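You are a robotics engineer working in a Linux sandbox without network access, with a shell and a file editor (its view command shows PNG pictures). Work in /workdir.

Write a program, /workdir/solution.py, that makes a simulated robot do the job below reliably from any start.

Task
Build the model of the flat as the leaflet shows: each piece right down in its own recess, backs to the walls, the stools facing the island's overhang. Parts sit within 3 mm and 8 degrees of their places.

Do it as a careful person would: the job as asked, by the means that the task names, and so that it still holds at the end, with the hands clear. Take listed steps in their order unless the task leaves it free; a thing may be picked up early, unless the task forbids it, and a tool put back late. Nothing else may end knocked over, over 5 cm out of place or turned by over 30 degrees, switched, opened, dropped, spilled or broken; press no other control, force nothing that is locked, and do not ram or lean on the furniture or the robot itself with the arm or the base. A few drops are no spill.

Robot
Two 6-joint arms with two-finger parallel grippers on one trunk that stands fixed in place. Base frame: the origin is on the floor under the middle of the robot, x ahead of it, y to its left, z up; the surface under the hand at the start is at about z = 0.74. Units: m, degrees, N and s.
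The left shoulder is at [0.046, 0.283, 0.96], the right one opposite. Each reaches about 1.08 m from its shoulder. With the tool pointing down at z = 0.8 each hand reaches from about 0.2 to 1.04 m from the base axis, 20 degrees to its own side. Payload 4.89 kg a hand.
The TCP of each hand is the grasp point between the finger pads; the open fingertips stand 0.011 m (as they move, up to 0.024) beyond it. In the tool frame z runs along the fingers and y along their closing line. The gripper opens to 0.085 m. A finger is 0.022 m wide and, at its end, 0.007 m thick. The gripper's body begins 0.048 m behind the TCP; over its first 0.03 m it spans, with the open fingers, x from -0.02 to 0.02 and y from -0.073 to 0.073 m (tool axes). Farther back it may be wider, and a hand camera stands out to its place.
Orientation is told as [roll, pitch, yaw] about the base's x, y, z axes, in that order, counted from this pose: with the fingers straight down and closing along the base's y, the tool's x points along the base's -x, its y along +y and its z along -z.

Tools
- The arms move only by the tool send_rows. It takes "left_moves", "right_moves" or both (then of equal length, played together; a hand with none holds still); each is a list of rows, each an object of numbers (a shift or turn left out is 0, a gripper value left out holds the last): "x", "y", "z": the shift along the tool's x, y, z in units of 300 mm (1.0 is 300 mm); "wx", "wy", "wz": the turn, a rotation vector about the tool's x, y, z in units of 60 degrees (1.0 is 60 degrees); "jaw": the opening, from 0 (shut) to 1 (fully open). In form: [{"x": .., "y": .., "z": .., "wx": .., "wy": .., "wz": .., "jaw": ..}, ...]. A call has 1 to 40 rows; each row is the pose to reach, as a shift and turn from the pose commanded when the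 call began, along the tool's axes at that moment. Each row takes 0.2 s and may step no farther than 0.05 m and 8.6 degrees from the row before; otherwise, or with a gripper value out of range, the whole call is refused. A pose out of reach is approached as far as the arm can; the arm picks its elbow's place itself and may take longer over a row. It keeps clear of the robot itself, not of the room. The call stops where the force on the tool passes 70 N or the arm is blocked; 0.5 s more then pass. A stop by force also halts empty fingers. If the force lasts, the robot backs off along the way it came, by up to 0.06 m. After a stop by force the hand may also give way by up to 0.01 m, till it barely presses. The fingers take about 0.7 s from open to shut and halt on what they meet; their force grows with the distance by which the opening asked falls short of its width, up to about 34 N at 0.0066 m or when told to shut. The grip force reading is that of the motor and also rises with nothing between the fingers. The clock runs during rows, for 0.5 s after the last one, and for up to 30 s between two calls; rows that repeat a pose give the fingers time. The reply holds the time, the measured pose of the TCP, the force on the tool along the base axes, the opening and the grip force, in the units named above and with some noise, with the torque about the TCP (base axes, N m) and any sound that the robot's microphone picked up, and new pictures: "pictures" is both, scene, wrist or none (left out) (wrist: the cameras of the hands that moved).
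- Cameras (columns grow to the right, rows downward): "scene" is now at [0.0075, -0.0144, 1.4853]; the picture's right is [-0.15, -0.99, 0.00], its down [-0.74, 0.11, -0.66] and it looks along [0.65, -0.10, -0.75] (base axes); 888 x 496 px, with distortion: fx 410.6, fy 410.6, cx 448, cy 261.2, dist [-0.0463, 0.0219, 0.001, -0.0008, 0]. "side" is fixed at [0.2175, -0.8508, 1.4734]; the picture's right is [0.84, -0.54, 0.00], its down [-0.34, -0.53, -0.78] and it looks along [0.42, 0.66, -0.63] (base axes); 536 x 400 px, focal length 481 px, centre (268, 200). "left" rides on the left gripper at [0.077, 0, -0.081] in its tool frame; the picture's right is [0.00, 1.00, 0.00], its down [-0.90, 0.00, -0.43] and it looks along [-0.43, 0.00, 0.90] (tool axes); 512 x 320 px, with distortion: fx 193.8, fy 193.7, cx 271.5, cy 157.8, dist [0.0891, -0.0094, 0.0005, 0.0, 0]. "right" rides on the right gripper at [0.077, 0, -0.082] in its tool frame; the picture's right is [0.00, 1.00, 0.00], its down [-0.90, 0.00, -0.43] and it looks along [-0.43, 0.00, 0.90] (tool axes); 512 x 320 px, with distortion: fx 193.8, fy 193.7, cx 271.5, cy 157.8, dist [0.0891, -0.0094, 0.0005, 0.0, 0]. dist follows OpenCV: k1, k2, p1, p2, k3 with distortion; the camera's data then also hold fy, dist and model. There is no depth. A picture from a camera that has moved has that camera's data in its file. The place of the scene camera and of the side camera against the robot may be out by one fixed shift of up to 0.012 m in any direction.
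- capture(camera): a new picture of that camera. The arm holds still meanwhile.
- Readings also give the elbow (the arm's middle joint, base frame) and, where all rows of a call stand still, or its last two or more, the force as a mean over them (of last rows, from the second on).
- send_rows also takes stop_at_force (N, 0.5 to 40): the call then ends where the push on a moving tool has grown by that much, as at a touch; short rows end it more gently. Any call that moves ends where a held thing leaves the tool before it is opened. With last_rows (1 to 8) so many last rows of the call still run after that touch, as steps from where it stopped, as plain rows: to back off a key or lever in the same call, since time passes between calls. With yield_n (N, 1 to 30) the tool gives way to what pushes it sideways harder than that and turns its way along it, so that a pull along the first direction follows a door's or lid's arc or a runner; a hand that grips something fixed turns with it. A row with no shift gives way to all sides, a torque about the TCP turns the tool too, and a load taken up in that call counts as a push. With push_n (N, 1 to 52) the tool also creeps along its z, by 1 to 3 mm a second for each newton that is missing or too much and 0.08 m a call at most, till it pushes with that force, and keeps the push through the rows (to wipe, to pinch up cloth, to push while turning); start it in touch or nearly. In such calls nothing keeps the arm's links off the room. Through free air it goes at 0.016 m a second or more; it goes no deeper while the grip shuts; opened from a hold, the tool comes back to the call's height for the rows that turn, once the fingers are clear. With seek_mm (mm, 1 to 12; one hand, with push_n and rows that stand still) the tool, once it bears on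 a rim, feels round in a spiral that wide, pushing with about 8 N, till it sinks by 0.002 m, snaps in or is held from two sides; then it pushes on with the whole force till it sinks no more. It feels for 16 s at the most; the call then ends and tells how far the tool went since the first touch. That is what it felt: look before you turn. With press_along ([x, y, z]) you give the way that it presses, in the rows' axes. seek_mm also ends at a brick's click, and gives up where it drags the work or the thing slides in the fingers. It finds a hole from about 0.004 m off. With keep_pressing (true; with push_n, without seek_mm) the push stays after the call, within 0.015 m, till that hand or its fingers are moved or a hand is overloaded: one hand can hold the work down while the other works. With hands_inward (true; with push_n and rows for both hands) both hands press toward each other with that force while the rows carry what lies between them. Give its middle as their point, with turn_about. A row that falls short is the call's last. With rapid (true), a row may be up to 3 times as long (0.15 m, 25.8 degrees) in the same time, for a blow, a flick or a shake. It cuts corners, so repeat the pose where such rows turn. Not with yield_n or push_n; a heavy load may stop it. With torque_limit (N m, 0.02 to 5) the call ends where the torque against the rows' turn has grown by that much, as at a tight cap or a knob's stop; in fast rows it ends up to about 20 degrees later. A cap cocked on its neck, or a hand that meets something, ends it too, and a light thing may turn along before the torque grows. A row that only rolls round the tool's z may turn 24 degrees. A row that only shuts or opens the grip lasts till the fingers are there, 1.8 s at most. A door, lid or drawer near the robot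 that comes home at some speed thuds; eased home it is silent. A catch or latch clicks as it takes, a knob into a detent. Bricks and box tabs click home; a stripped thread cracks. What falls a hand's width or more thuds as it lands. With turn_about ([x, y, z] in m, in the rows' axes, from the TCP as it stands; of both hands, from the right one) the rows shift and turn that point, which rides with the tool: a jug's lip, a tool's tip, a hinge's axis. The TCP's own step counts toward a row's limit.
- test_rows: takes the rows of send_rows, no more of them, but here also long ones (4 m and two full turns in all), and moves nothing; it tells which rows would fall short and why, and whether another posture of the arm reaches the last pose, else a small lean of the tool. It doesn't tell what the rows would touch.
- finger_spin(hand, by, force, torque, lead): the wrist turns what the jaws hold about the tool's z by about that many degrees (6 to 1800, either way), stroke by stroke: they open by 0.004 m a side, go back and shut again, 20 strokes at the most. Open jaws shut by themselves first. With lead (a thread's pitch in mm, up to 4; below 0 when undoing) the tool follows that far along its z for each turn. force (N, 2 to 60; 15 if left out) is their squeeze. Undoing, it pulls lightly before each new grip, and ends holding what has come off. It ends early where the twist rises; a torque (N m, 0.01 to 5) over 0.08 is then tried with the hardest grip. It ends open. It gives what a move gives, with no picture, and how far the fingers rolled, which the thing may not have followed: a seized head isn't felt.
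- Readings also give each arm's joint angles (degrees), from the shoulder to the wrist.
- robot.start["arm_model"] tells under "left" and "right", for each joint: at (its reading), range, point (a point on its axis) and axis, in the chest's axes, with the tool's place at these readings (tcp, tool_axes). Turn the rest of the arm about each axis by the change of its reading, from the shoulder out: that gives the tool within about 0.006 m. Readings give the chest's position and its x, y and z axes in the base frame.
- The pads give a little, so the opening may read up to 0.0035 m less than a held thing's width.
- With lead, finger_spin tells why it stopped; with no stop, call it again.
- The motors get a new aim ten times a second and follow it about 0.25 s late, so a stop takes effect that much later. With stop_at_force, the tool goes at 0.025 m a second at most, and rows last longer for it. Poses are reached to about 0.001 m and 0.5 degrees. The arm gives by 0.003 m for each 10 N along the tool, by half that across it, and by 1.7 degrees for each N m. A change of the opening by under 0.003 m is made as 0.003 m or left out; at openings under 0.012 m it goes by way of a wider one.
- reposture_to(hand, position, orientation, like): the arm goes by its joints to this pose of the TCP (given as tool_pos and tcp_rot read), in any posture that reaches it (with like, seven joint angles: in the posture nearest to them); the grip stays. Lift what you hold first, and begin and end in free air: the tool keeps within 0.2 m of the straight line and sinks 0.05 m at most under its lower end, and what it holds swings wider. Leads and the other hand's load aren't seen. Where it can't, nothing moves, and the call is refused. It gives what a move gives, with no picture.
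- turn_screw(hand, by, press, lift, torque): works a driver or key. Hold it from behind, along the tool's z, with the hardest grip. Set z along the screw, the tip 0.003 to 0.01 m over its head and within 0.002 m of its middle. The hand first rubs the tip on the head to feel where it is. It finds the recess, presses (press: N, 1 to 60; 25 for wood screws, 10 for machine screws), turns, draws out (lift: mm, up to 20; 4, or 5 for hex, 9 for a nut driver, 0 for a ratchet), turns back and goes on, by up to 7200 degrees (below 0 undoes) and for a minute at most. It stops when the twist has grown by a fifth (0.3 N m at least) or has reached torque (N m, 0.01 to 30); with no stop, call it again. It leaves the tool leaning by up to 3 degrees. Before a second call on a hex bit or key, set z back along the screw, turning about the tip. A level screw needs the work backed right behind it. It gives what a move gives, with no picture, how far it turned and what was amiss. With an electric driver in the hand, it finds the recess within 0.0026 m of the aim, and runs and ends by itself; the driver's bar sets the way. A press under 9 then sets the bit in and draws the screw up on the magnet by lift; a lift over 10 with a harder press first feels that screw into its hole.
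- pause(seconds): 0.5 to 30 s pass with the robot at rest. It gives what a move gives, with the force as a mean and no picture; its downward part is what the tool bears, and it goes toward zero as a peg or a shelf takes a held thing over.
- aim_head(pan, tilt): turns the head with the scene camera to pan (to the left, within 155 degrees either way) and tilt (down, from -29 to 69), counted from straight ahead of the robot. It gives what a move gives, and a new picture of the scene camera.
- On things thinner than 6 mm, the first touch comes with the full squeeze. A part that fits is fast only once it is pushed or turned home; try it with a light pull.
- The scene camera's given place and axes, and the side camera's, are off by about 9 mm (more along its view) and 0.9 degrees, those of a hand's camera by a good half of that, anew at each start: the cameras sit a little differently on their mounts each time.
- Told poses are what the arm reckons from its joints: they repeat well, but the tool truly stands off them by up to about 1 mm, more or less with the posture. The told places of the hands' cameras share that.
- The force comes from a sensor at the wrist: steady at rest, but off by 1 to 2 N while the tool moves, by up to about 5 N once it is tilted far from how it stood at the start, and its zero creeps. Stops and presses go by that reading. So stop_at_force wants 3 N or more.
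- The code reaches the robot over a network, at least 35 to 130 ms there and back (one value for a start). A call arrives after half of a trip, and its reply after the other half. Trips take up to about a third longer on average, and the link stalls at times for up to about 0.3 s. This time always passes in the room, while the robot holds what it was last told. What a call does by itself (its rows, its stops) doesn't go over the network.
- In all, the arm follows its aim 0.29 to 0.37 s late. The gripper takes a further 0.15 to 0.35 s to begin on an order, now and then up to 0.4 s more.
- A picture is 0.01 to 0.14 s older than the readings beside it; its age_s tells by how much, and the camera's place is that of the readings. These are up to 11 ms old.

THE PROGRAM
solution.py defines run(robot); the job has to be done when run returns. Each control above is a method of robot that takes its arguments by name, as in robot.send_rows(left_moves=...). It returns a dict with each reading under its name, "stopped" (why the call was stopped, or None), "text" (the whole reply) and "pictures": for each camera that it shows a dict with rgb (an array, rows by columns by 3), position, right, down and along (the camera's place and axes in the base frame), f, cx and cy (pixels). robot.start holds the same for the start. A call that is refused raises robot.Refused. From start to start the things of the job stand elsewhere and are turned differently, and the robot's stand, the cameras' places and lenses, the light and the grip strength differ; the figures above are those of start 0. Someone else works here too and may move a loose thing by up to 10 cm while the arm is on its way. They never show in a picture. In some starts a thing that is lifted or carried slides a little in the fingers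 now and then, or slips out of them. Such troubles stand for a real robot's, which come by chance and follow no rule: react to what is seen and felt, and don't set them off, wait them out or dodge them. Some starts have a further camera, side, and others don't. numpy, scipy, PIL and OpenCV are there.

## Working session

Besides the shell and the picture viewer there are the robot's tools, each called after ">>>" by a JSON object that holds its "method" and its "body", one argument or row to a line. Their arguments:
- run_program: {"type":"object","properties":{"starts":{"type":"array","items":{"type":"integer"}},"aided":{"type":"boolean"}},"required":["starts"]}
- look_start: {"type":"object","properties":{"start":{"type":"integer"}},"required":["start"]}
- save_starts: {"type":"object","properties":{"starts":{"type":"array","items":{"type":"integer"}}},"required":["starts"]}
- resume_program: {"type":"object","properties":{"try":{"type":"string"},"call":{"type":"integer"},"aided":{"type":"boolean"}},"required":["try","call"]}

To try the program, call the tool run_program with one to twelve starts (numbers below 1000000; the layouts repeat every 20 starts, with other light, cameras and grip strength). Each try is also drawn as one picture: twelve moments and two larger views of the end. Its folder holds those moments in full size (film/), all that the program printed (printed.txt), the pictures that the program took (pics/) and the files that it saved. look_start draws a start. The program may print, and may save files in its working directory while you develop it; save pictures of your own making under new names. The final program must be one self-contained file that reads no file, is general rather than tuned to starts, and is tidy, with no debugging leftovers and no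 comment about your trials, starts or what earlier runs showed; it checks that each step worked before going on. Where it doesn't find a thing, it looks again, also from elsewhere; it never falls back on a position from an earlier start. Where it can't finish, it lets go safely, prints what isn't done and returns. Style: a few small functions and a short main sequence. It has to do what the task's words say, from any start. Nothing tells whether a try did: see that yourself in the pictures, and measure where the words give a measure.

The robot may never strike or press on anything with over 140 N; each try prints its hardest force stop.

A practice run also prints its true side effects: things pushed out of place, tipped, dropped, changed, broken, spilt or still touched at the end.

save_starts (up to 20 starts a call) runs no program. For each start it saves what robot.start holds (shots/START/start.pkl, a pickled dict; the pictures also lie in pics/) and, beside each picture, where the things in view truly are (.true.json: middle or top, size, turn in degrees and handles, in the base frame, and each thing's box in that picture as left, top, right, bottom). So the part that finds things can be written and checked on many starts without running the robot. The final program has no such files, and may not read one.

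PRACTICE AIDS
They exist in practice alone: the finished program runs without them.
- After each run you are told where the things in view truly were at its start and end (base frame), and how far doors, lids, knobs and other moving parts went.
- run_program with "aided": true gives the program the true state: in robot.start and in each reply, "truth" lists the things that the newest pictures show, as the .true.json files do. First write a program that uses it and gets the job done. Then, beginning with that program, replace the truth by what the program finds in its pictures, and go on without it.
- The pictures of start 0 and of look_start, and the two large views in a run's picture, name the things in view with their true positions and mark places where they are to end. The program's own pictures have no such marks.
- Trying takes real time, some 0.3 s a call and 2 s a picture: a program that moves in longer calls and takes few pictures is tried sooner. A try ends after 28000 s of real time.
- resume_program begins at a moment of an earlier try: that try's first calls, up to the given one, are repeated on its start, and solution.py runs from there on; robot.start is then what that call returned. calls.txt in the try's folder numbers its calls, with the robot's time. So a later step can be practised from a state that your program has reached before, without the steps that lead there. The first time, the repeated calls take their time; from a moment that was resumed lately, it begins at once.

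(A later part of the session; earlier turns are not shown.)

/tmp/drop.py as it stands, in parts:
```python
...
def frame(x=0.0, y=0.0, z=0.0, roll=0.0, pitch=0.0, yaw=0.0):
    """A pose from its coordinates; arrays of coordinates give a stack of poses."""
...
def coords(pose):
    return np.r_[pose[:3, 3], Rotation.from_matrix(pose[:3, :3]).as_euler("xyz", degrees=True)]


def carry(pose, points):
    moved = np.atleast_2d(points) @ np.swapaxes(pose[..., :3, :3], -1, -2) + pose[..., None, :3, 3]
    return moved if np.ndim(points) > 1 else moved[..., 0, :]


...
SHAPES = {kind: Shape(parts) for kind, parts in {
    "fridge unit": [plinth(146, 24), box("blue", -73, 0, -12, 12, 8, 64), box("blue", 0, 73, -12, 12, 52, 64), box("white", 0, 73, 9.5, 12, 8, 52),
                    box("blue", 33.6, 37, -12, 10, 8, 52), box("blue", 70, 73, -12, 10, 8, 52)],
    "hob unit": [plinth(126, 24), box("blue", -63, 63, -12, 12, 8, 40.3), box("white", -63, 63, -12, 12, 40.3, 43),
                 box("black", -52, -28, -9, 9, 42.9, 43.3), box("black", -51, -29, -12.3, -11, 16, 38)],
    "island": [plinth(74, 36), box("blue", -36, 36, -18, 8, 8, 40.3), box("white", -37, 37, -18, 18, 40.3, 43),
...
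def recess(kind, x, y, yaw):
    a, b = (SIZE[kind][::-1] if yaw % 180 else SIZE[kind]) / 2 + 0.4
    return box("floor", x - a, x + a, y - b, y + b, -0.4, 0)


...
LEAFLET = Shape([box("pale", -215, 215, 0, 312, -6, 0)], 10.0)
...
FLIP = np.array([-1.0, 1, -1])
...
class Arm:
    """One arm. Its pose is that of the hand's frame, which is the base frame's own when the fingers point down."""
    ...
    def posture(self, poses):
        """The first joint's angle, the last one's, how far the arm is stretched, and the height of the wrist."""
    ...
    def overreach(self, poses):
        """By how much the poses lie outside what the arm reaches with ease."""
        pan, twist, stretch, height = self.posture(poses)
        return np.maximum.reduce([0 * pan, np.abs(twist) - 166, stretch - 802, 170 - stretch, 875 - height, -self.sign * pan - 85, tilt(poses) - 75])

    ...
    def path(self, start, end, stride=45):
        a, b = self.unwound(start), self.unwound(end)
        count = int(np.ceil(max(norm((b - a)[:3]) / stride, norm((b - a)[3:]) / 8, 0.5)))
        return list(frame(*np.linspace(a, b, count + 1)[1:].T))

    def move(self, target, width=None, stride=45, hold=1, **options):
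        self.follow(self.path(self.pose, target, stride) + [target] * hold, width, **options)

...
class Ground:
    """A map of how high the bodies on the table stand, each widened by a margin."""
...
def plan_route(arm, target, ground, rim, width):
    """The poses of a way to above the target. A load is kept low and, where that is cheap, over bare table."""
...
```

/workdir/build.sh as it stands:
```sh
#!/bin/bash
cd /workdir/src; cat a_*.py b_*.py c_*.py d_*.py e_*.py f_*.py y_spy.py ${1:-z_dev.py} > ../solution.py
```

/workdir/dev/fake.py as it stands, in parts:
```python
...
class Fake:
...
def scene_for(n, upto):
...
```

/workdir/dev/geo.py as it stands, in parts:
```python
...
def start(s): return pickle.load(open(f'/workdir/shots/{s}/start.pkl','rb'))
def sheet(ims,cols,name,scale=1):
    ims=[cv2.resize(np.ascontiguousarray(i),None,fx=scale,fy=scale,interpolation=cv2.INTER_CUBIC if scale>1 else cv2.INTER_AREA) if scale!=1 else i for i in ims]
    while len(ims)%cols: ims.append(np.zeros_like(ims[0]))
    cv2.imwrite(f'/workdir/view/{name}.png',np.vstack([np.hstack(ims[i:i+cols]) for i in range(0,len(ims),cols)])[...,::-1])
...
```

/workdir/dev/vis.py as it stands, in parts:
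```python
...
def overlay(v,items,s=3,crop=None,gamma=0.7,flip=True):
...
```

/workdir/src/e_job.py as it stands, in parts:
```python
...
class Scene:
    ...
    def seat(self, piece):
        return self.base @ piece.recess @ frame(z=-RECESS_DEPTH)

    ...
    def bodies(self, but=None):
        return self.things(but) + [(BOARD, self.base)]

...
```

```bash
cd /workdir; ls runs/016_start0/film; sed -n '/ 205\./,/ 226\./p' runs/016_start0/calls.txt | head -30; sed -n '/ 511\./,/ 533\./p' runs/016_start0/calls.txt | head; dev/go <<'E'
L,view,E,B=load('016_start0')
for i in (36,37,38,39,40,58,59,60,61):
    s=L[i]['state']; print(i,L[i]['cam'],s['time'])
    for sd in ('left','right'): print('   ',sd,np.array(s[sd+'_tool_pos'])*1000,s[sd+'_tcp_rot'],s[sd+'_joint angles'])
st=geo.start(0); print(st['arm_model']['left'])
E
```

```text
00_0s.png
01_55s.png
02_119s.png
03_215s.png
04_339s.png
05_532s.png
06_778s.png
07_964s.png
08_1189s.png
09_1547s.png
10_1928s.png
11_2299s.png
100 205.5 s send_rows
101 205.6 s capture
102 214.7 s send_rows
103 220.5 s send_rows
104 225.7 s send_rows
105 229.6 s send_rows
106 229.7 s capture
107 235.1 s send_rows
108 235.2 s capture
109 243.4 s send_rows
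110 248.3 s send_rows
111 249.5 s send_rows
112 250.8 s send_rows
113 252.0 s send_rows
114 253.2 s send_rows
115 254.4 s send_rows
116 255.7 s send_rows
117 256.9 s send_rows
118 258.1 s send_rows
119 259.2 s send_rows
120 260.4 s send_rows
121 261.7 s send_rows
122 262.9 s send_rows
123 264.1 s send_rows
124 265.4 s send_rows
125 266.6 s send_rows
126 267.8 s send_rows
127 269.1 s send_rows
128 270.3 s send_rows
129 271.5 s send_rows
250 511.5 s send_rows
251 511.6 s capture
252 513.0 s send_rows
253 517.4 s send_rows
254 519.6 s send_rows
255 522.2 s send_rows
256 527.8 s send_rows
257 528.8 s send_rows
258 532.2 s send_rows
259 533.6 s send_rows
36 right 194.5
    left [ 329.6  558.3 1058.5] [0.1, 0.0, 0.2] [-53.5, -31.2, 0.0, 124.6, 93.5, 90.0, -53.2]
    right [ 521.2 -199.3 1026.4] [-0.1, -13.9, -60.0] [16.9, 3.0, 0.0, 106.1, 112.3, 103.6, 76.5]
37 right 200.1
    left [ 329.7  558.2 1058.5] [0.1, 0.0, 0.2] [-53.4, -31.2, 0.0, 124.6, 93.5, 90.0, -53.2]
    right [ 391.  -230.   907.9] [-0.1, -13.9, -60.0] [18.2, -5.9, 0.0, 134.6, 131.5, 103.6, 77.9]
38 right 205.5
    left [ 329.7  558.3 1058.5] [0.1, 0.0, 0.2] [-53.4, -31.2, 0.0, 124.6, 93.5, 90.0, -53.2]
    right [ 414.6 -355.5  900.2] [-0.2, -13.8, 80.2] [-21.6, -13.3, 0.0, 139.9, 123.9, 76.5, -102.1]
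39 right 229.6
    left [ 332.7  562.3 1056.6] [-0.1, -0.2, -0.3] [-53.6, -30.4, 0.0, 124.5, 94.2, 89.8, -53.8]
    right [ 412.3 -356.3  911.5] [0.0, -13.9, 79.8] [-22.0, -15.1, 0.0, 139.0, 121.0, 76.4, -102.2]
40 right 235.1
    left [ 332.8  562.3 1056.5] [-0.1, -0.2, -0.3] [-53.6, -30.4, 0.0, 124.5, 94.2, 89.8, -53.9]
    right [ 391.2 -228.9  900.9] [-0.1, -13.6, -59.7] [18.2, -5.1, 0.0, 135.1, 133.0, 103.3, 77.5]
58 right 498.3
    left [ 330.7  562.  1057.7] [-0.2, -0.1, -0.1] [-53.9, -30.6, 0.0, 124.4, 93.7, 89.8, -54.0]
    right [529.1 138.8 888.5] [-0.1, -14.0, -179.8] [36.6, 42.8, 0.0, 66.4, 97.9, 81.7, -144.4]
59 right 505.1
    left [ 330.7  562.  1057.7] [-0.2, -0.1, -0.1] [-53.9, -30.6, 0.0, 124.4, 93.7, 89.8, -54.0]
    right [467.1 139.6 816.1] [0.2, 0.1, 101.0] [42.8, 38.6, 0.0, 88.0, 126.3, 90.0, -58.1]
60 right 511.5
    left [ 330.7  562.  1057.7] [-0.2, -0.1, -0.1] [-53.9, -30.6, 0.0, 124.4, 93.7, 89.8, -54.0]
    right [466.5 140.3 776.6] [-0.2, 0.0, 101.0] [42.9, 41.9, 0.0, 89.3, 131.4, 90.1, -58.1]
61 right 540.6
    left [ 330.7  562.  1057.7] [-0.2, -0.1, -0.1] [-53.9, -30.6, 0.0, 124.4, 93.7, 89.8, -54.0]
    right [437.5 205.  889.9] [0.0, -13.8, 20.2] [50.6, 34.6, 0.0, 87.1, 133.6, 96.9, 29.7]
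{'at': [6.01, 13.6, 0.0, 89.08, 102.61, 89.92, 6.04], 'range': [[-170.0, 170.0], [-95.0, 112.0], [0.0, 0.0], [2.0, 164.0], [-66.0, 273.0], [-170.0, 170.0], [-175.0, 175.0]], 'point': [[0.06, 0.42, 0.0], [0.0456, 0.2828, 0.0], [0.0456, 0.2828, 0.0], [0.1587, 0.4026, 0.4131], [0.539, 0.3625, 0.327], [0.5257, 0.2362, 0.327], [0.625, 0.2256, 0.2269]], 'axis': [[0.0, 0.0, -1.0], [0.1047, 0.9945, 0.0], [0.0, 0.0, 0.0], [0.1047, 0.9945, 0.0], [-0.1047, -0.9945, 0.0], [0.9945, -0.1047, -0.0012], [0.0013, 0.0012, 1.0]], 'slides': [False, False, False, False, False, False, False], 'tcp': [0.6248, 0.2254, 0.0849], 'tool_axes': [[-1.0, -0.0005, 0.0013], [-0.0005, 1.0, -0.0012], [-0.0013, -0.0012, -1.0]]}
```

View /workdir/runs/016_start0/film.png

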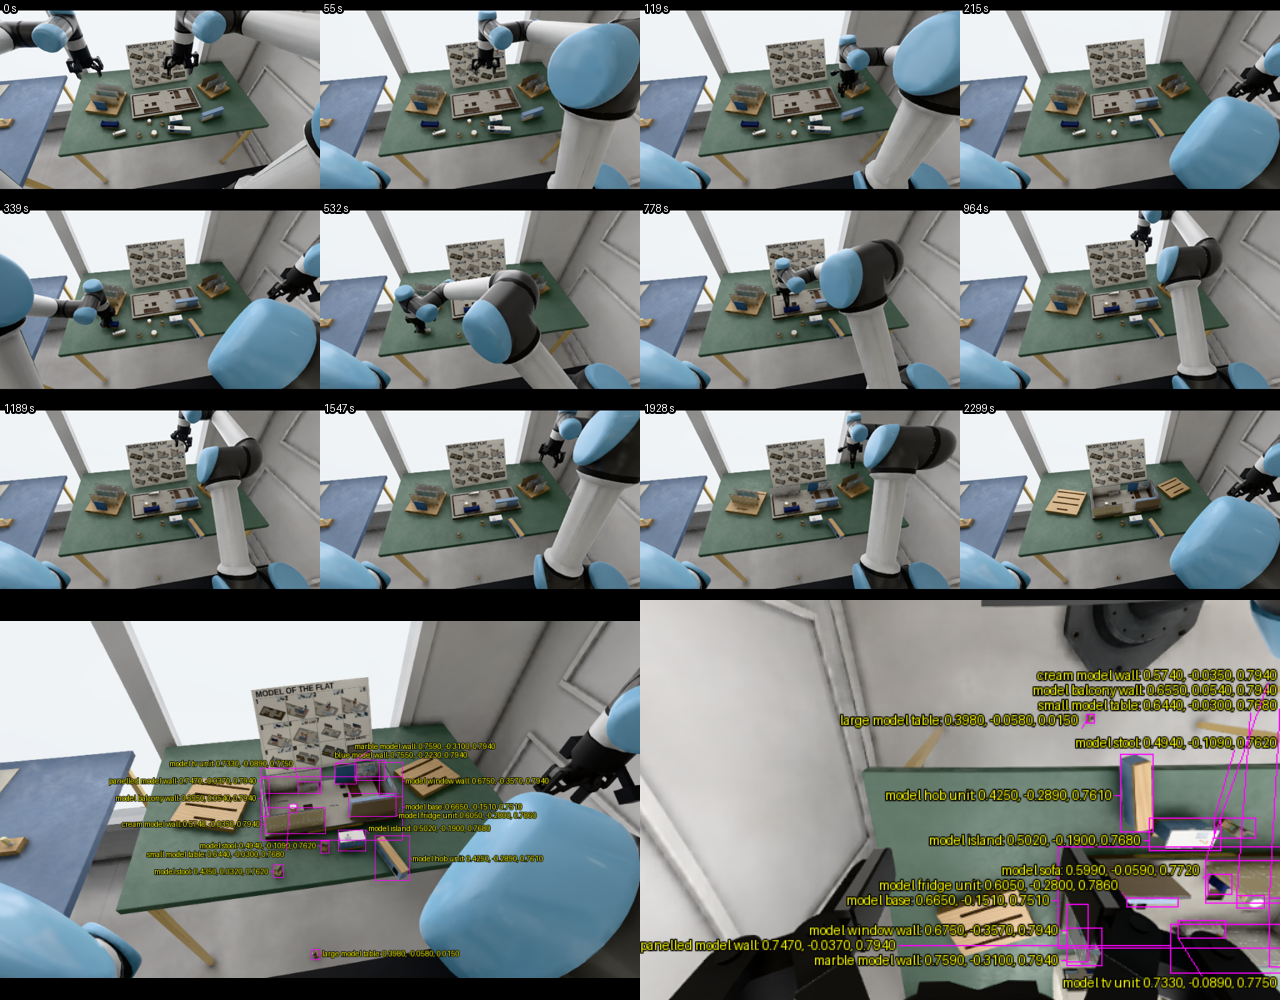

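```bash
cd /workdir; cat > src/z_probe.py <<'E'
def rows_for(arm, poses):
    steps = inv(arm.pose) @ np.array(poses)
    values = np.c_[FLIP * steps[:, :3, 3] / 300, FLIP * Rotation.from_matrix(steps[:, :3, :3]).as_rotvec(degrees=True) / 60]
    return [dict(zip(("x", "y", "z", "wx", "wy", "wz"), row)) for row in values.tolist()]
def run(robot):
    arms = [Arm(robot, 'left'), Arm(robot, 'right')]
    out = []
    for arm in arms:
        arm.move(frame(330, 560 * arm.sign, 1060), hold=0)
    for arm in arms[::-1]:
        arm.move(frame(560, 200 * arm.sign, 950), hold=0)
        for x in (340, 400, 460, 520, 600, 700, 800):
            for z in (780, 900, 1050):
                for pitch, yaw in ((0, 0), (0, 90), (40, 0), (-40, 0), (40, 90), (-40, 90)):
                    if z == 1050 and pitch: continue
                    poses = [frame(x, arm.sign * y, z, 0, pitch, -arm.sign * yaw) for y in range(200, -560, -20)]
                    try: r = robot.test_rows(**{arm.side + '_moves': rows_for(arm, poses)})
                    except robot.Refused as e: r = {'text': 'REFUSED ' + str(e)}
                    out.append((arm.side, x, z, pitch, yaw, poses, {k: v for k, v in r.items() if k not in ('pictures', 'truth')}))
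        arm.move(frame(330, 560 * arm.sign, 1060), hold=0)
    pickle.dump(out, open('probe.pkl', 'wb'))
    print(out[0][-1]['text'][:900])
E
./build.sh z_probe.py; python -c "import solution"
```

```text
(no output)
```

>>> {"method": "run_program", "body": {
  "starts": [0],
  "aided": true
}}

```text
start 0: the program ran to its end; ended at 37 s after 202 calls; force stops 0; side effects: none; picture: runs/017_start0/film.png
truly, at the start (base frame, m): model base middle [0.665, -0.151, 0.751], turned -87.0 degrees; model hob unit middle [0.433, -0.194, 0.761], turned -102.0 degrees; model fridge unit middle [0.503, -0.416, 0.772], turned 103.0 degrees; model island middle [0.502, -0.19, 0.768], turned -89.0 degrees; model stool middle [0.494, -0.108, 0.762], turned 66.0 degrees; model stool middle [0.435, 0.032, 0.762], turned 142.0 degrees; model tv unit middle [0.467, 0.14, 0.761], turned -79.0 degrees; model sofa middle [0.533, 0.196, 0.758], turned 79.0 degrees; large model table middle [0.437, -0.053, 0.752], turned 134.0 degrees; small model table middle [0.518, -0.034, 0.754], turned -132.0 degrees; model balcony wall middle [0.749, 0.221, 0.792], turned -108.0 degrees; model window wall middle [0.752, -0.534, 0.792], turned -67.0 degrees; panelled model wall middle [0.797, 0.205, 0.792], turned -108.0 degrees; blue model wall middle [0.654, 0.252, 0.792], turned -108.0 degrees; marble model wall middle [0.706, -0.553, 0.792], turned -67.0 degrees; cream model wall middle [0.702, 0.236, 0.792], turned -108.0 degrees
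truly, at the end (base frame, m): model base middle [0.665, -0.151, 0.751], turned -87.0 degrees; model hob unit middle [0.433, -0.194, 0.761], turned -102.0 degrees; model fridge unit middle [0.503, -0.416, 0.772], turned 103.0 degrees; model island middle [0.502, -0.19, 0.768], turned -89.0 degrees; model stool middle [0.494, -0.108, 0.762], turned 66.0 degrees; model stool middle [0.435, 0.032, 0.762], turned 142.0 degrees; model tv unit middle [0.467, 0.14, 0.761], turned -79.0 degrees; model sofa middle [0.533, 0.196, 0.758], turned 79.0 degrees; large model table middle [0.437, -0.053, 0.752], turned 134.0 degrees; small model table middle [0.518, -0.034, 0.754], turned -132.0 degrees; model balcony wall middle [0.749, 0.221, 0.792], turned -108.0 degrees; model window wall middle [0.752, -0.534, 0.792], turned -67.0 degrees; panelled model wall middle [0.797, 0.205, 0.792], turned -108.0 degrees; blue model wall middle [0.654, 0.252, 0.792], turned -108.0 degrees; marble model wall middle [0.706, -0.553, 0.792], turned -67.0 degrees; cream model wall middle [0.702, 0.236, 0.792], turned -108.0 degrees
right hand would fall short: row 35, 36, 37, 38 (row 35: joint 3 at its end (1 is at the shoulder); short by 0.018 m and 0.0 degrees; no clear posture reaches the last pose from here)
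```

```bash
cd /workdir; dev/go <<'E'
import collections
out=pickle.load(open('runs/017_start0/probe.pkl','rb'))
from fake import *
r=Fake(0); arms={s:Arm(r,s) for s in('left','right')}
for side,x,z,pitch,yaw,poses,rep in out:
    if side=='left' and not(pitch==0 and yaw==0): continue
    t=rep['text']; m=re.search(r'row ([\d, ]+) \(row \d+: (.*?);',t)
    ov=arms[side].overreach(np.array(poses))
    mine=np.flatnonzero(ov>0)+1
    if m:
        rows=list(map(int,m.group(1).split(','))); y=200-20*(rows[0]-1); pan,tw,st,h=arms[side].posture(poses[rows[0]-1])
        missed=[k for k in rows if k not in mine]
        if missed: print(side,x,z,pitch,yaw,'first y',y,'n',len(rows),'missed',len(missed),'pan %.0f tw %.0f st %.0f'%(pan,tw,st),m.group(2)[:60])
E
```

```text
right 340 780 -40 0 first y 200 n 19 missed 15 pan 29 tw -23 st 145 the arm would meet the robot's body
right 340 900 -40 0 first y -200 n 18 missed 14 pan 66 tw -60 st 532 the arm would meet the other arm
right 400 780 -40 0 first y -220 n 17 missed 13 pan 62 tw -56 st 560 the arm would meet the other arm
right 400 900 -40 0 first y -300 n 13 missed 9 pan 65 tw -59 st 644 the arm would meet the other arm
right 460 780 -40 0 first y -320 n 12 missed 7 pan 62 tw -55 st 676 the arm would meet the other arm
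right 460 900 -40 0 first y -360 n 10 missed 5 pan 63 tw -57 st 719 the arm would meet the other arm
```

```bash
cd /workdir; ./build.sh; dev/go <<'E'
from fake import *
r,sc=scene_for(0,6)
p=sc.pieces[6]; arm=sc.arms[1]
arm.pose=frame(466.5,140.3,792.6,0,0,101); arm.piece=p; arm.held=frame(-0.3,0.3,-36.4,0,0,179.8); arm.width=16
print(coords(sc.seat(p)))
target=sc.base@p.recess@frame(z=14)@inv(arm.held)
for k in range(4):
    poses=plan_route(arm,target,Ground(sc.bodies(p),8),sc.rim,16)
    print(len(poses),[tuple(coords(q)[[0,1,2,5]].round().astype(int).tolist()) for q in poses[::3]], arm.overreach(np.array(poses)).max())
E
sed -n 240,262p runs/016_start0/calls.txt; dev/nt 016_start7 425 460; dev/nt 016_start7 1160 1200;  dev/nt 016_start7 1335 1420 | cut -c1-200; grep -m3 "was stopped" runs/016_start7/notes.txt runs/016_start11/notes.txt
```

```text
[731.8 -87.4 754.    0.    0.  -87. ]
21 [(466, 140, 788, 101), (523, 122, 788, 101), (559, 108, 811, 100), (599, 63, 811, 100), (638, 19, 811, 99), (678, -27, 811, 98), (717, -71, 811, 97)] 0.0
20 [(466, 140, 788, 101), (520, 116, 788, 99), (552, 93, 811, 98), (599, 57, 811, 97), (642, 18, 811, 96), (681, -28, 811, 95), (720, -73, 811, 94)] 0.0
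21 [(466, 140, 788, 101), (524, 130, 788, 99), (553, 104, 811, 98), (597, 63, 811, 97), (640, 24, 811, 96), (680, -22, 811, 95), (717, -68, 811, 94)] 0.0
21 [(466, 140, 788, 101), (523, 121, 788, 101), (561, 109, 811, 101), (602, 66, 811, 99), (642, 24, 811, 97), (680, -22, 811, 95), (717, -68, 811, 94)] 0.0
240 488.2 s capture
241 492.2 s send_rows
242 492.3 s capture
243 498.3 s send_rows
244 498.5 s capture
245 503.1 s send_rows
246 505.1 s send_rows
247 505.1 s capture
248 507.2 s send_rows
249 510.0 s send_rows
250 511.5 s send_rows
251 511.6 s capture
252 513.0 s send_rows
253 517.4 s send_rows
254 519.6 s send_rows
255 522.2 s send_rows
256 527.8 s send_rows
257 528.8 s send_rows
258 532.2 s send_rows
259 533.6 s send_rows
260 534.9 s send_rows
261 536.4 s send_rows
262 540.6 s send_rows
p71  430.4 shut 18.0 [-0.2 -0.1 0.1]
p71  440.3 stop stopped in row 14 (right hand): force [-0.2, -0.2, 1.8]
p71  440.3 set down [ 320.1 -124.1 739.8 0. 0.3 -118.6]
p71  442.7 TROUBLE stool: the right arm fell short
p73  452.5 locate stool [ 320.3 -123.9 740. 0. -0. -119.7] m0.74 a0.77 g0.71
p73  452.5 truth [-1.7 0.1 0. ] yaw -1 tilt 0 0
p73  452.5 seat [293.1 100. 13.8]
p73  452.5 grip stool right [ 0. -0. -44.6 0. 0. -90. ] 32.0
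p74  459.1 track [-0.4 0.3 0. 0. -0. -0. ] m0.73 a0.87
p171 1160.3 base [ 528.5 -144.8 -91.1] 0.95
p171 1160.3 locate blue wall [521.4 41.4 766. -90. -0. -92.4] m0.69 a0.90 g0.68
p171 1160.3 truth [-1.6 -0.3 -0. ] yaw 0 tilt 90 90
p171 1160.3 seat [261. 101.6 16.1]
p171 1160.3 turn blue wall right 1.22 hand [569.7 39.3 784.9 0. -20.8 177.6] to [363.9 165.2 788.3 0. 69.2 158.7] 70.0
p171 1179.6 shut 70.0 [ 0.2 -0.5 -0.2]
p171 1186.7 TROUBLE blue wall: the right arm fell short
p171 1192.4 stop stopped in row 6 (right hand): force [1.0, -0.2, 1.5]
p188 1343.5 held [-0. 0. 0.2 0. -0.1 -0.1] 1.22
p188 1343.5 base [ 530.2 -144.6 -91.1] 0.97
p188 1346.5 stop stopped in row 7 (right hand): force [0.1, 0.0, -1.4]
p188 1346.5 TROUBLE window wall: the right arm was stopped: stopped in row 7 (right hand): force 
p188 1362.1 stop stopped in row 12 (right hand): force [0.1, 0.1, 0.1]
p188 1362.1 set down [ 400. -562.8 742.4 0.5 0. 108.4]
p190 1374.3 locate window wall [ 399.8 -563.2 740.1 0. -0. 107.9] m0.84 a0.90 g0.74
p190 1374.3 truth [-1.2 -0.2 0.1] yaw 180 tilt 0 0
p190 1374.3 seat [179.3 292.5 13.8]
p190 1374.3 grip window wall right [ 31. -0. -84.7 0. 0. -180. ] 22.0
p191 1380.2 track [-0.1 -0.7 0. 0. 0. 0.1] m0.91 a0.98
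p191 1385.8 shut 8.0 [0.1 0.3 0.5]
p192 1385.8 gripped [ 31.2 0.5 -85.2 0. 0. -179.7] [-0. 0.5 0. ] 1.3
p193 1396.0 held [ 0. -0. -0.3 0.1 0.1 -0.1] 1.17
p193 1396.0 base [ 530.3 -144.7 -91.1] 0.96
p193 1399.0 stop stopped in row 7 (right hand): force [-0.1, 0.3, -1.5]
p193 1399.0 TROUBLE window wall: the right arm was stopped: stopped in row 7 (right hand): force 
p193 1416.2 stop stopped in row 12 (right hand): force [-0.3, 0.0, 0.2]
p193 1416.2 set down [ 375.7 -590.5 741.7 0.1 -0. 96.4]
runs/016_start7/notes.txt:1346.5 TROUBLE window wall: the right arm was stopped: stopped in row 7 (right hand): the force on the tool changed by as much as was asked; the commanded pose now lies on the row's line, as far along as the tool got
runs/016_start7/notes.txt:1399.0 TROUBLE window wall: the right arm was stopped: stopped in row 7 (right hand): the force on the tool changed by as much as was asked; the commanded pose now lies on the row's line, as far along as the tool got
runs/016_start7/notes.txt:1454.4 TROUBLE window wall: the right arm was stopped: stopped in row 6 (right hand): the force on the tool changed by as much as was asked; the commanded pose now lies on the row's line, as far along as the tool got
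runs/016_start11/notes.txt:1614.7 TROUBLE cream wall: the right arm was stopped: stopped in row 14 (right hand): the force on the tool changed by as much as was asked; the commanded pose now lies on the row's line, as far along as the tool got
```

```bash
cd /workdir; dev/nt 016_start7 1200 1346 | cut -c1-130; dev/go <<'E'
L,view,E,B=load('016_start7')
ims=[]
for i in (188,193):
    v=view(i); ims.append(overlay(v,[],2,gamma=0.7))
    print(coords(v.hand)); 
    for t in L[i]['truth']:
        if 'wall' in t['name'] or 'unit' in t['name']: print('  ',t['name'],carry(inv(frame(530.2,-144.6,762,0,0,-91.1)),np.array(t['centre'])*1000),t['yaw'],t.get('tilt'))
geo.sheet(ims,1,'a')
E
```

```text
p173 1208.2 locate blue wall [ 364.8 154. 744. -90. 0. -104.9] m0.64 a0.97 g0.63
p173 1208.2 truth [-1.5 0.7 -0. ] yaw 0 tilt 90 90
p173 1208.2 seat [371.6 267.8 13.9]
p175 1218.4 locate blue wall [ 364.9 153.8 743.9 -90. 0. -105. ] m0.62 a0.90 g0.62
p175 1218.4 truth [-1.4 0.5 -0.1] yaw 0 tilt 90 90
p175 1218.4 seat [371.4 267.8 13.9]
p175 1218.4 turn blue wall right 1.84 hand [420.2 139. 761.1 0. 42.6 -15. ] to [357. 214.5 797.3 -0. -47.4 8.9] 70.0
p175 1238.0 shut 70.0 [-0.1 -0.3 -0.5]
p175 1248.4 stop stopped in row 14 (right hand): force [1.4, -0.5, 0.8]
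p175 1248.4 set down [374.8 217.7 740.1 0.1 0.1 -81.3]
p177 1260.1 locate blue wall [374.6 217.6 740. -0. -0. -80.9] m0.59 a0.87 g0.57
p177 1260.1 truth [-2.4 -0.4 0.1] yaw 0 tilt 0 0
p177 1260.1 seat [435.6 253.2 13.8]
p177 1260.1 grip blue wall right [ -0. -0. -84.7 0. 0. -180. ] 22.0
p178 1268.4 track [-0.2 -0. 0. 0.2 -0. -0.6] m0.69 a0.79
p178 1273.4 shut 8.0 [-0.4 -0.1 -0.2]
p179 1273.4 gripped [ 0.2 0.2 -85. -0.1 0. 179.8] [-0.2 0.2 0. ] 0.96
p180 1287.7 held [-0.1 -0.2 0.2 0.1 -0.3 -0.1] 1.03
p180 1287.7 base [ 529.8 -144.1 -91.1] 0.73
p181 1292.8 held [-0.1 -0.2 0.2 0.1 -0.3 -0.1] 1.0
p181 1292.8 base [ 529.4 -144.9 -91.2] 0.96
p181 1296.2 stop stopped in row 13 (right hand): force [-0.3, -0.2, -0.2]
p181 1296.2 touch -1.0 -1.0
p181 1301.8 stop stopped in row 8 (right hand): force [0.0, 1.6, -0.7]
p181 1301.8 down -7.8
p183 1313.6 base [ 530. -144.4 -90.8] 0.88
p183 1313.6 locate blue wall [ 614.5 -221.7 754. 0. -0. -91.7] m0.76 a0.81 g0.59
p183 1313.6 truth [-1.5 0.3 0.1] yaw -1 tilt 0 0
p183 1313.6 seat [1.2 1. 0.2]
p183 1313.6 RESULT blue wall True
p185 1323.7 locate window wall [ 601.6 -506.2 752. 0. 0. -97.9] m0.74 a0.94 g0.47
p185 1323.7 truth [-1.4 0.8 0. ] yaw 0 tilt 0 0
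p185 1323.7 seat [150.1 236.8 1.9]
p185 1323.7 grip window wall right [ 31. -0. -84.7 0. 0. -180. ] 22.0
p186 1329.5 track [-0.3 -0.3 0. 0.1 0. 0. ] m0.93 a0.98
p186 1334.6 shut 8.0 [-1.1 -0.3 -0.1]
p187 1334.6 gripped [ 30.5 0.3 -84.6 0. -0. -179.8] [-0.4 0.3 0. ] 1.34
p188 1343.5 held [-0. 0. 0.2 0. -0.1 -0.1] 1.22
p188 1343.5 base [ 530.2 -144.6 -91.1] 0.97
[ 497.4 -349.   934.7   -0.1   -0.1   -1.5]
   model hob unit [187.1  16.4  13. ] 179.0 0
   model fridge unit [126.7 -64.8  24. ] 89.0 0
   model tv unit [-59.   70.7  13. ] -90.0 0
   model balcony wall [-380.1   73.5   30. ] -98.0 0
   model window wall [205.4   2.7 128. ] -2.0 0
   panelled model wall [-110.3   86.7   32. ] -91.0 0
   blue model wall [75.7 87.3 32. ] -91.0 0
   marble model wall [162.8  83.9  32. ] -91.0 6
   cream model wall [-385.1   23.4   30. ] -98.0 0
[ 495.5 -350.4  935.     0.1    0.3   -1.6]
   model hob unit [187.1  16.4  13. ] 179.0 0
   model fridge unit [126.7 -64.8  24. ] 89.0 0
   model tv unit [-59.   70.7  13. ] -90.0 0
   model balcony wall [-380.1   73.5   30. ] -98.0 0
   model window wall [207.4   1.8 128. ] -2.0 1
   panelled model wall [-110.3   86.7   32. ] -91.0 0
   blue model wall [75.7 87.3 32. ] -91.0 0
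   marble model wall [162.8  83.9  32. ] -91.0 7
   cream model wall [-385.1   23.4   30. ] -98.0 0
```

```bash
cd /workdir; dev/go <<'E'
import glob
for run in sorted(os.listdir('runs')):
    if not (run[:3] in('014','015','016') and os.path.exists(f'runs/{run}/log.pkl')): continue
    L=pickle.load(open(f'runs/{run}/log.pkl','rb')); last={}
    for i,e in enumerate(L):
        for t in e.get('truth') or []:
            if 'wall' in t['name'] and abs(t['centre'][2]-0.794)<0.0015:
                k=t['name']; tl=t.get('tilt',0)
                if (tl>=3)!=last.get(k,False): print(run,i,e['state']['time'],k,tl)
                last[k]=tl>=3
E
dev/nt 016_start7 1040 1150 | cut -c1-120
```

```text
014_start6 84 463.4 marble model wall 7
016_start6 404 2823.8 model window wall 3
016_start7 182 1308.1 marble model wall 6
016_start7 224 1743.0 marble model wall 0
p153 1040.7 stop stopped in row 7 (right hand): force [-1.0, -0.1, 0.4]
p153 1040.7 down -7.8
p155 1052.7 base [ 529. -144.6 -91.1] 0.95
p155 1052.7 locate panelled wall [617.4 -35.8 753.9 0. -0. -91.1] m0.95 a0.92 g0.34
p155 1052.7 truth [-1.6 0.2 -0. ] yaw 0 tilt 0 0
p155 1052.7 seat [0.4 0.4 0.1]
p155 1052.7 RESULT panelled wall True
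p157 1064.0 locate marble wall [ 552.2 -499.2 752. 0. -0. -97.7] m0.82 a0.92 g0.45
p157 1064.0 truth [-0.8 0.8 0. ] yaw 0 tilt 0 0
p157 1064.0 seat [192.9 61.2 1.9]
p157 1064.0 grip marble wall right [ 0. 0. -84.7 0. 0. 0. ] 22.0
p158 1070.2 track [ 0.6 0.3 0. -0.1 0. -0.2] m0.90 a0.97
p158 1075.6 shut 8.0 [ 0.1 0.1 -0.6]
p159 1075.6 gripped [ 0.4 0.4 -84.1 0. 0. 0.3] [0.2 0.4 0. ] 1.43
p160 1082.9 held [ 0.1 0.1 -0.5 0.1 0.4 -0.1] 1.42
p160 1082.9 base [ 531. -144.6 -91.1] 0.9
p161 1086.7 held [ 0.1 0. -0. 0.1 0.3 -0.1] 1.23
p161 1086.7 base [ 530.8 -144.5 -91.1] 0.96
p161 1090.5 stop stopped in row 13 (right hand): force [0.1, 0.1, -0.5]
p161 1090.5 touch -1.2 -1.0
p161 1095.9 stop stopped in row 7 (right hand): force [-0.7, -2.5, 0.4]
p161 1095.9 down -7.7
p163 1108.5 base [ 530.4 -144.5 -91.1] 0.87
p163 1108.5 locate marble wall [ 613.4 -308. 754. -0. 0. -91. ] m0.91 a0.83 g0.49
p163 1108.5 truth [-1.6 -0. 0.1] yaw 0 tilt 0 0
p163 1108.5 seat [0.2 0.4 0.2]
p163 1108.5 RESULT marble wall True
p165 1119.6 locate blue wall [509.8 247.1 752.1 0. -0. -97.9] m0.77 a0.85 g0.74
p165 1119.6 truth [-1.2 0.1 0.1] yaw 0 tilt 0 0
p165 1119.6 seat [466.8 118.5 1.8]
p165 1119.6 grip blue wall right [ -0. -0. -84.7 0. 0. -180. ] 22.0
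p166 1125.3 track [-0.4 0.2 -0. 0.6 -0. -0.1] m0.69 a0.70
p166 1130.7 shut 8.0 [ 0.3 -0.1 0.3]
p167 1130.7 gripped [ -0.2 0.1 -85.1 -0.1 0. 179.8] [-0.2 0.1 0. ] 1.02
p167 1138.5 DROP blue wall [511.9 40. 803. -8.6 -0. -93. ]
p167 1140.5 TROUBLE blue wall: dropped
```

```bash
cd /workdir; dev/nt 016_start2 1985 2070 | cut -c1-140; echo; dev/nt 016_start10 1960 2025 | cut -c1-140; echo; dev/nt 016_start6 2800 2860 | cut -c1-140
```

```text
p229 1997.6 locate brown wall [ 777.4 -480.1 752. -0. -0. 115.8] m0.84 a0.62 g0.40
p229 1997.6 seat [219.3 208. 1.8]
p231 2005.8 locate brown wall [ 778.1 -481.5 752. 0. 0. -65.1] m0.83 a0.38 g0.40
p231 2005.8 seat [220.3 207.3 1.8]
p231 2005.8 grip brown wall right [ 32. -0. -90.2 0. 0. -180. ] 22.0
p232 2011.5 track [ 0.9 0.9 0. -0.5 0. 1.1] m0.72 a0.80
p232 2016.4 shut 10.5 [-0.4 -0.5 0.7]
p232 2019.2 TROUBLE brown wall: the fingers did not shut on it
p234 2028.2 locate brown wall [ 779.7 -480.5 752. 0. 0. -64.3] m0.83 a0.54 g0.45
p234 2028.2 seat [219.9 210.2 1.8]
p234 2028.2 grip brown wall right [ 32. -0. -90.2 0. 0. -180. ] 22.0
p235 2034.1 track [ 0.5 0.9 0. -0.6 0. 0.3] m0.69 a0.78
p235 2039.5 shut 10.7 [-0.7 -0.4 0.5]
p235 2042.1 TROUBLE brown wall: the fingers did not shut on it
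p237 2051.3 locate brown wall [ 780.7 -480.2 752. -0. -0. 115.9] m0.83 a0.54 g0.46
p237 2051.3 seat [219.8 211.5 1.8]
p237 2051.3 grip brown wall right [ 32. -0. -90.2 0. 0. -180. ] 22.0
p238 2057.0 track [ 0.5 0.9 0. -0.6 -0. 0.3] m0.68 a0.84
p238 2061.6 shut 10.5 [-0.3 -0.2 0.5]
p238 2064.2 TROUBLE brown wall: the fingers did not shut on it

p226 1960.2 base [ 665.4 -158.1 -93.5] 0.96
p226 1960.2 locate window wall [ 653.8 -363.3 753.9 0. 0. 176.5] m0.82 a0.77 g0.47
p226 1960.2 truth [-0.2 0.7 -0. ] yaw 180 tilt 0 0
p226 1960.2 seat [0.9 0.5 0.8]
p226 1960.2 RESULT window wall True
p228 1975.8 locate balcony wall [778.7 210.6 757. 14.5 0.4 -81.1] m0.69 a0.60 g0.49
p228 1975.8 truth [4.8 0.8 4.8] yaw 0 tilt 14 22
p228 1975.8 seat [156.6 249.3 5.4]
p228 1975.8 turn balcony wall left 5.17 hand [759.1 211.6 831.2 -14.5 -4.7 100.1] to [503.1 244.8 816.6 0. -4.5 88.4] 8.2
p228 1993.1 stop stopped in row 7 (left hand): force [-0.7, 0.4, 0.4]
p228 1993.1 shut 20.1 [-5. -2.6 23.1]
p228 1995.5 TROUBLE balcony wall: the fingers did not shut on it
p230 2003.9 locate balcony wall [768.7 209.4 750.5 -11.7 0.2 99.4] m0.69 a0.79 g0.50
p230 2003.9 truth [-5.3 -0.8 -1.3] yaw -180 tilt 12 19
p230 2003.9 seat [146.2 247.3 3.7]
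p230 2003.9 TROUBLE balcony wall: no grip on it is free
p232 2023.5 locate balcony wall [778.6 210.2 750.9 -18.4 -0.1 99.4] m0.80 a0.85 g0.65
p232 2023.5 truth [ 0.2 -1. -2.1] yaw -180 tilt 18 19
p232 2023.5 seat [155.9 248.7 3.7]
p232 2023.5 TROUBLE balcony wall: no grip on it is free

p402 2807.7 track [ 0.5 0.3 -0. 0.5 0. -0.1] m0.78 a0.94
p402 2812.7 shut 7.9 [ 0.1 0.3 -0.2]
p403 2812.7 gripped [ 32.1 -0.1 -90.4 -0.1 -0. -0.2] [ 0.3 -0.1 0. ] 1.01
p403 2818.0 DROP brown wall [ 707.7 -385. 778.5 0.4 -0.1 -44.1]
p403 2819.6 TROUBLE brown wall: dropped
p405 2828.7 locate brown wall [ 691.2 -387.7 749.7 -62.9 -0.3 3. ] m0.82 a0.71 g0.74
p405 2828.7 seat [240. 180.2 7.1]
p407 2841.2 locate brown wall [ 692.6 -384. 755.3 -75.2 -3.3 2.5] m0.85 a0.70 g0.76
p407 2841.2 seat [236.3 181.8 11. ]
p407 2841.2 TROUBLE brown wall: no grip on it is free
p409 2853.4 locate brown wall [ 689. -312.6 778.9 -113.4 4.4 -178.7] m0.85 a0.85 g0.77
p409 2853.4 seat [167. 180. 35.9]
p409 2853.4 TROUBLE brown wall: no grip on it is free
```

```bash
cd /workdir; dev/go <<'E'
ims=[]
for run,pics in (('016_start2',(229,231,232)),('016_start10',(227,228,231)),('016_start6',(404,405,407))):
    L,view,E,B=load(run)
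    for i in pics:
        e=min(E,key=lambda e:abs(e['pics'][1]-i-0.4)); v=view(i); sh=SHAPES[e['kind']]
        ims.append(crop(v,carry(e['pose'],sh.middle),[(sh,e['pose'],e['others'],(255,0,0))],(60,85),3))
geo.sheet(ims,3,'a')
E
```

```text
(no output)
```

View /workdir/view/a.png

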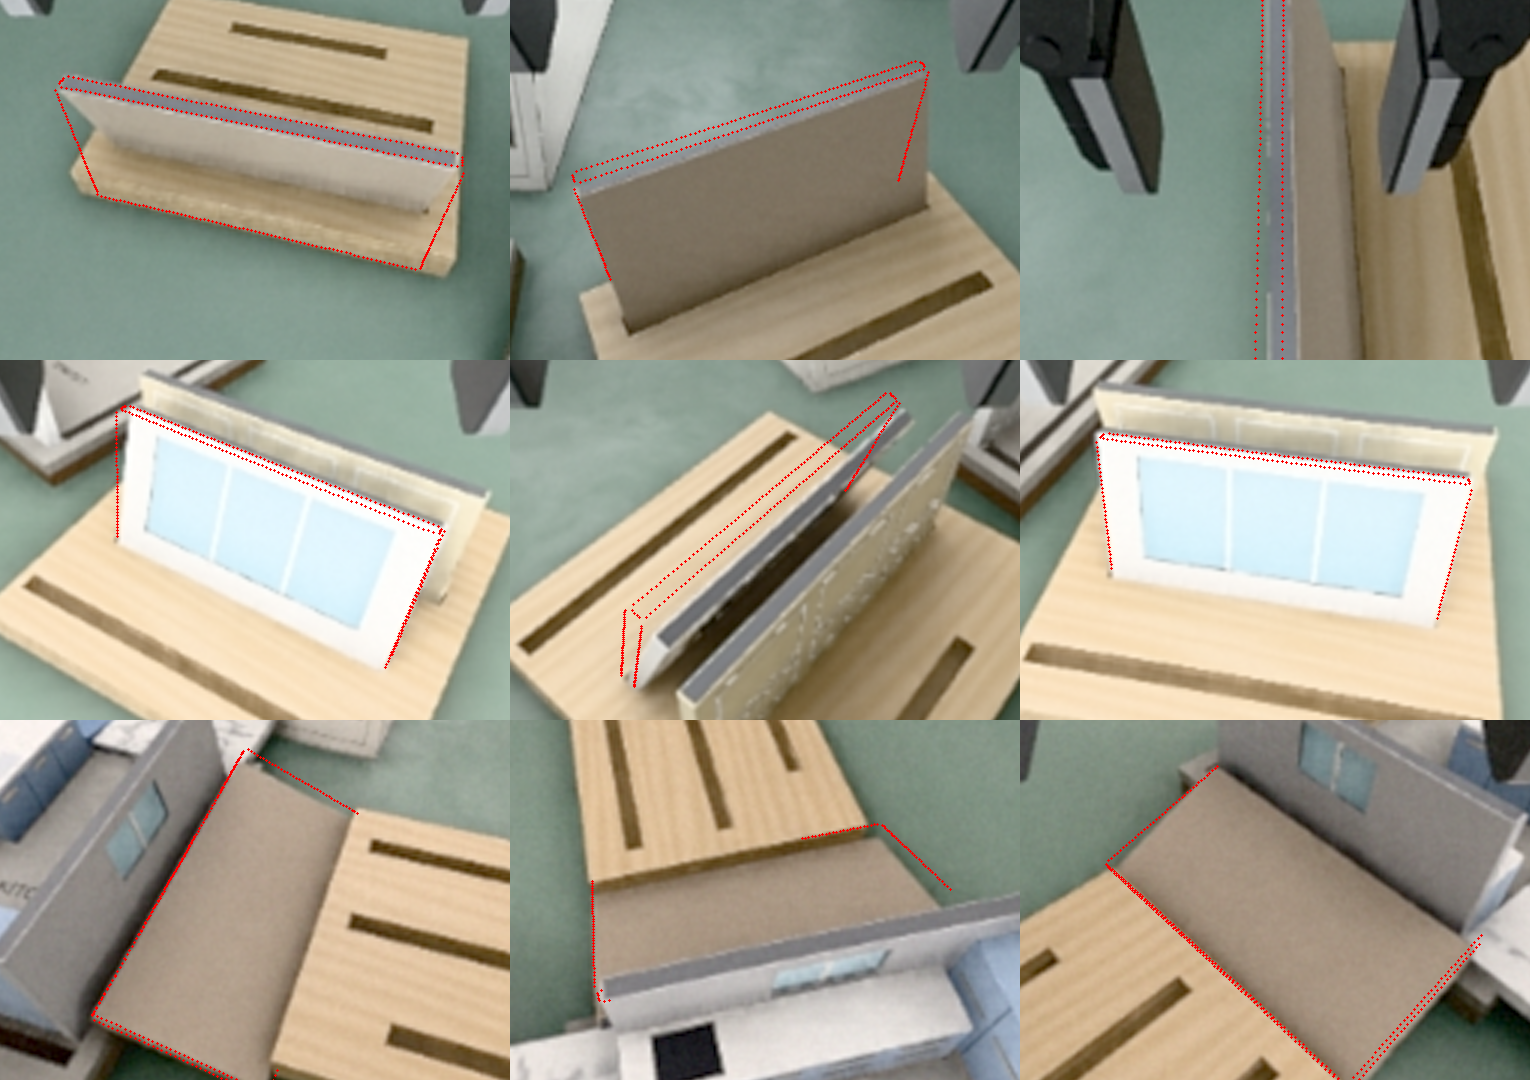

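```bash
cd /workdir; dev/nt 016_start6 1217 1400 | grep -v found | cut -c1-130 | head -30;  dev/nt 016_start6 1954 2280 | grep -E "locate|truth|turn|TROUB|shut|hand over|set down" | cut -c1-160 | head -50
```

```text
p165 1217.0 held [-0. -0. -7.7 0. -0. -0. ] 1.22
p165 1217.0 base [673.9 -97.3 -88.1] 0.82
p165 1217.0 MISS marble wall [ 0. -2.5 0. 0. 0. 0. ]
p165 1220.0 stop stopped in row 10 (right hand): force [-0.4, -0.4, 1.6]
p167 1231.2 base [674.2 -97.3 -88.1] 0.9
p167 1231.2 locate marble wall [ 736. -255.3 752.6 -73.8 3.4 -89.2] m0.95 a0.94 g0.38
p167 1231.2 truth [-25.5 -0.4 -11.3] yaw 180 tilt 74 75
p167 1231.2 seat [ 2.4 33.2 6.9]
p169 1242.2 base [674.2 -96.7 -88.2] 0.95
p169 1242.2 locate marble wall [ 727.8 -257.4 750.7 -71.9 2.8 -88.5] m0.88 a0.49 g0.28
p169 1242.2 truth [-34.1 -1.9 -11.9] yaw -179 tilt 72 75
p169 1242.2 seat [ 0.5 40.6 8.3]
p169 1242.2 TROUBLE marble wall: no grip on it is free
p171 1257.7 base [674.4 -97.1 -88.2] 0.81
p171 1257.7 locate marble wall [ 728.9 -256.2 751.7 -74.1 2.7 -89.2] m0.92 a0.66 g0.36
p171 1257.7 truth [-32.5 -1.2 -12.4] yaw 180 tilt 74 75
p171 1257.7 seat [ 1.5 40.4 7.3]
p171 1257.7 TROUBLE marble wall: no grip on it is free
p173 1271.2 base [674.3 -96.9 -88.2] 0.94
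p173 1271.2 locate marble wall [ 724.3 -247.2 752.1 -77. -2.3 -92.4] m0.86 a0.51 g0.33
p173 1271.2 truth [-36.7 6.5 -13.9] yaw 177 tilt 77 75
p173 1271.2 seat [10.6 47.4 6.6]
p173 1271.2 TROUBLE marble wall: no grip on it is free
p175 1286.3 base [674.3 -96.9 -88.2] 0.91
p175 1286.3 locate marble wall [395.8 9. 745.7 -54.1 -2.4 -86.5] m0.87 a0.64 g0.88
p175 1286.3 truth [-371.9 266.9 -5.8] yaw -178 tilt 54 75
p175 1286.3 seat [276.8 364.2 12.3]
p177 1297.9 locate marble wall [ 590.3 -683.2 749.7 -100.8 -9.2 139.7] m0.75 a0.46 g0.80
p177 1297.9 truth [-236.1 -457.4 -32.7] yaw 49 tilt 101 75
p177 1297.9 seat [438.6 227.8 14.7]
p311 1970.0 locate blue wall [ 763.4 -169.3 752. 0. 0. 89.2] m0.69 a0.25 g0.69
p311 1970.0 truth [-32.6 2.7 21. ] yaw 178 tilt 0 87
p337 2089.6 locate blue wall [ 637.9 -295.6 767. 101.5 6.8 146.3] m0.55 a0.53 g0.26
p337 2089.6 truth [-135.5 -91.5 -12. ] yaw -125 tilt 101 87
p339 2104.4 locate blue wall [ 786.6 -134.4 761.9 -80.8 2.5 -178.3] m0.58 a0.48 g0.49
p339 2104.4 truth [-8.5 -2. -2.7] yaw -89 tilt 81 87
p341 2117.3 locate blue wall [ 790.6 -138.5 766. -90. 0. 179.7] m0.73 a0.57 g0.67
p341 2117.3 truth [-5.6 -6.5 -5. ] yaw -91 tilt 90 87
p341 2117.3 hand over right 5.0 5.3 80.1 [ 767.3 -178.4 776.7 0. -1.1 -0.3] [552. -12.5 826. -44. -11.6 168.2] [511.6 6.8 829. -45.2 -0.8 -0.7]
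p341 2142.0 shut 85.1 [-0.3 -0.1 6.4]
p341 2144.6 TROUBLE blue wall: the fingers did not shut on it
p343 2153.1 locate blue wall [ 788.3 -138. 766. -90. -0. 179.8] m0.64 a0.58 g0.55
p343 2153.1 truth [-7.9 -6. -4. ] yaw -91 tilt 90 87
p343 2153.1 hand over right 5.1 5.1 80.1 [ 774.3 -178. 774.6 -0. -1.6 -0.2] [543.6 74.1 829.4 -41.2 -0.1 179.8] [530.2 106.4 839.6 1.4 -41.1 -92.2]
p343 2175.8 shut 85.1 [-0.2 -0.2 8.7]
p343 2178.4 TROUBLE blue wall: the fingers did not shut on it
p345 2187.0 locate blue wall [ 788.4 -137.7 766. -90. 0. -179. ] m0.58 a0.52 g0.49
p345 2187.0 truth [-6.9 -4.8 1. ] yaw -90 tilt 90 93
p345 2187.0 hand over right 5.3 5.1 80.1 [ 770.6 -178.1 774.1 0. 0.8 1. ] [548.1 -8.7 825.1 -44. -9.8 170. ] [510.4 28.8 852. -44.9 0.6 0.6]
p345 2209.9 shut 85.1 [0.4 0.4 6.1]
p345 2212.5 TROUBLE blue wall: the fingers did not shut on it
p347 2221.3 locate blue wall [ 789.2 -135.1 756.3 -87.3 -13.7 177.8] m0.61 a0.54 g0.53
p347 2221.3 truth [-7.9 -2.1 -5.8] yaw -93 tilt 87 98
p347 2221.3 hand over right 4.4 5.2 80.1 [ 768.4 -173.7 776.3 -2.6 -0.6 -1.6] [549.5 106.9 831.8 -45. -0.2 179.8] [502.5 146.2 835.1 44.1 10.1 169.8]
p347 2245.3 shut 70.7 [1.6 0.8 7.1]
p347 2249.0 TROUBLE blue wall: the right arm fell short
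p349 2260.9 locate blue wall [ 787.9 -138.9 758. -90. -0. -178.9] m0.64 a0.55 g0.57
p349 2260.9 truth [-7.3 -4. -6. ] yaw -89 tilt 90 98
p349 2260.9 TROUBLE blue wall: no grip on it is free
```

```bash
cd /workdir; dev/go <<'E'
ims=[]
for run,pics in (('016_start6',(166,167,168,169,338,340,341,343,345)),):
    L,view,E,B=load(run)
    for i in pics:
        e=min(E,key=lambda e:abs(e['pics'][1]-i-0.4)); v=view(i); sh=SHAPES[e['kind']]
        ims.append(crop(v,carry(e['pose'],sh.middle),[(sh,e['pose'],e['others'],(255,0,0)),(LEAFLET,[p for s,p in e['others'] if s is LEAFLET][0],[],(0,0,255))],(60,85),3))
geo.sheet(ims,3,'a')
E
```

```text
(no output)
```

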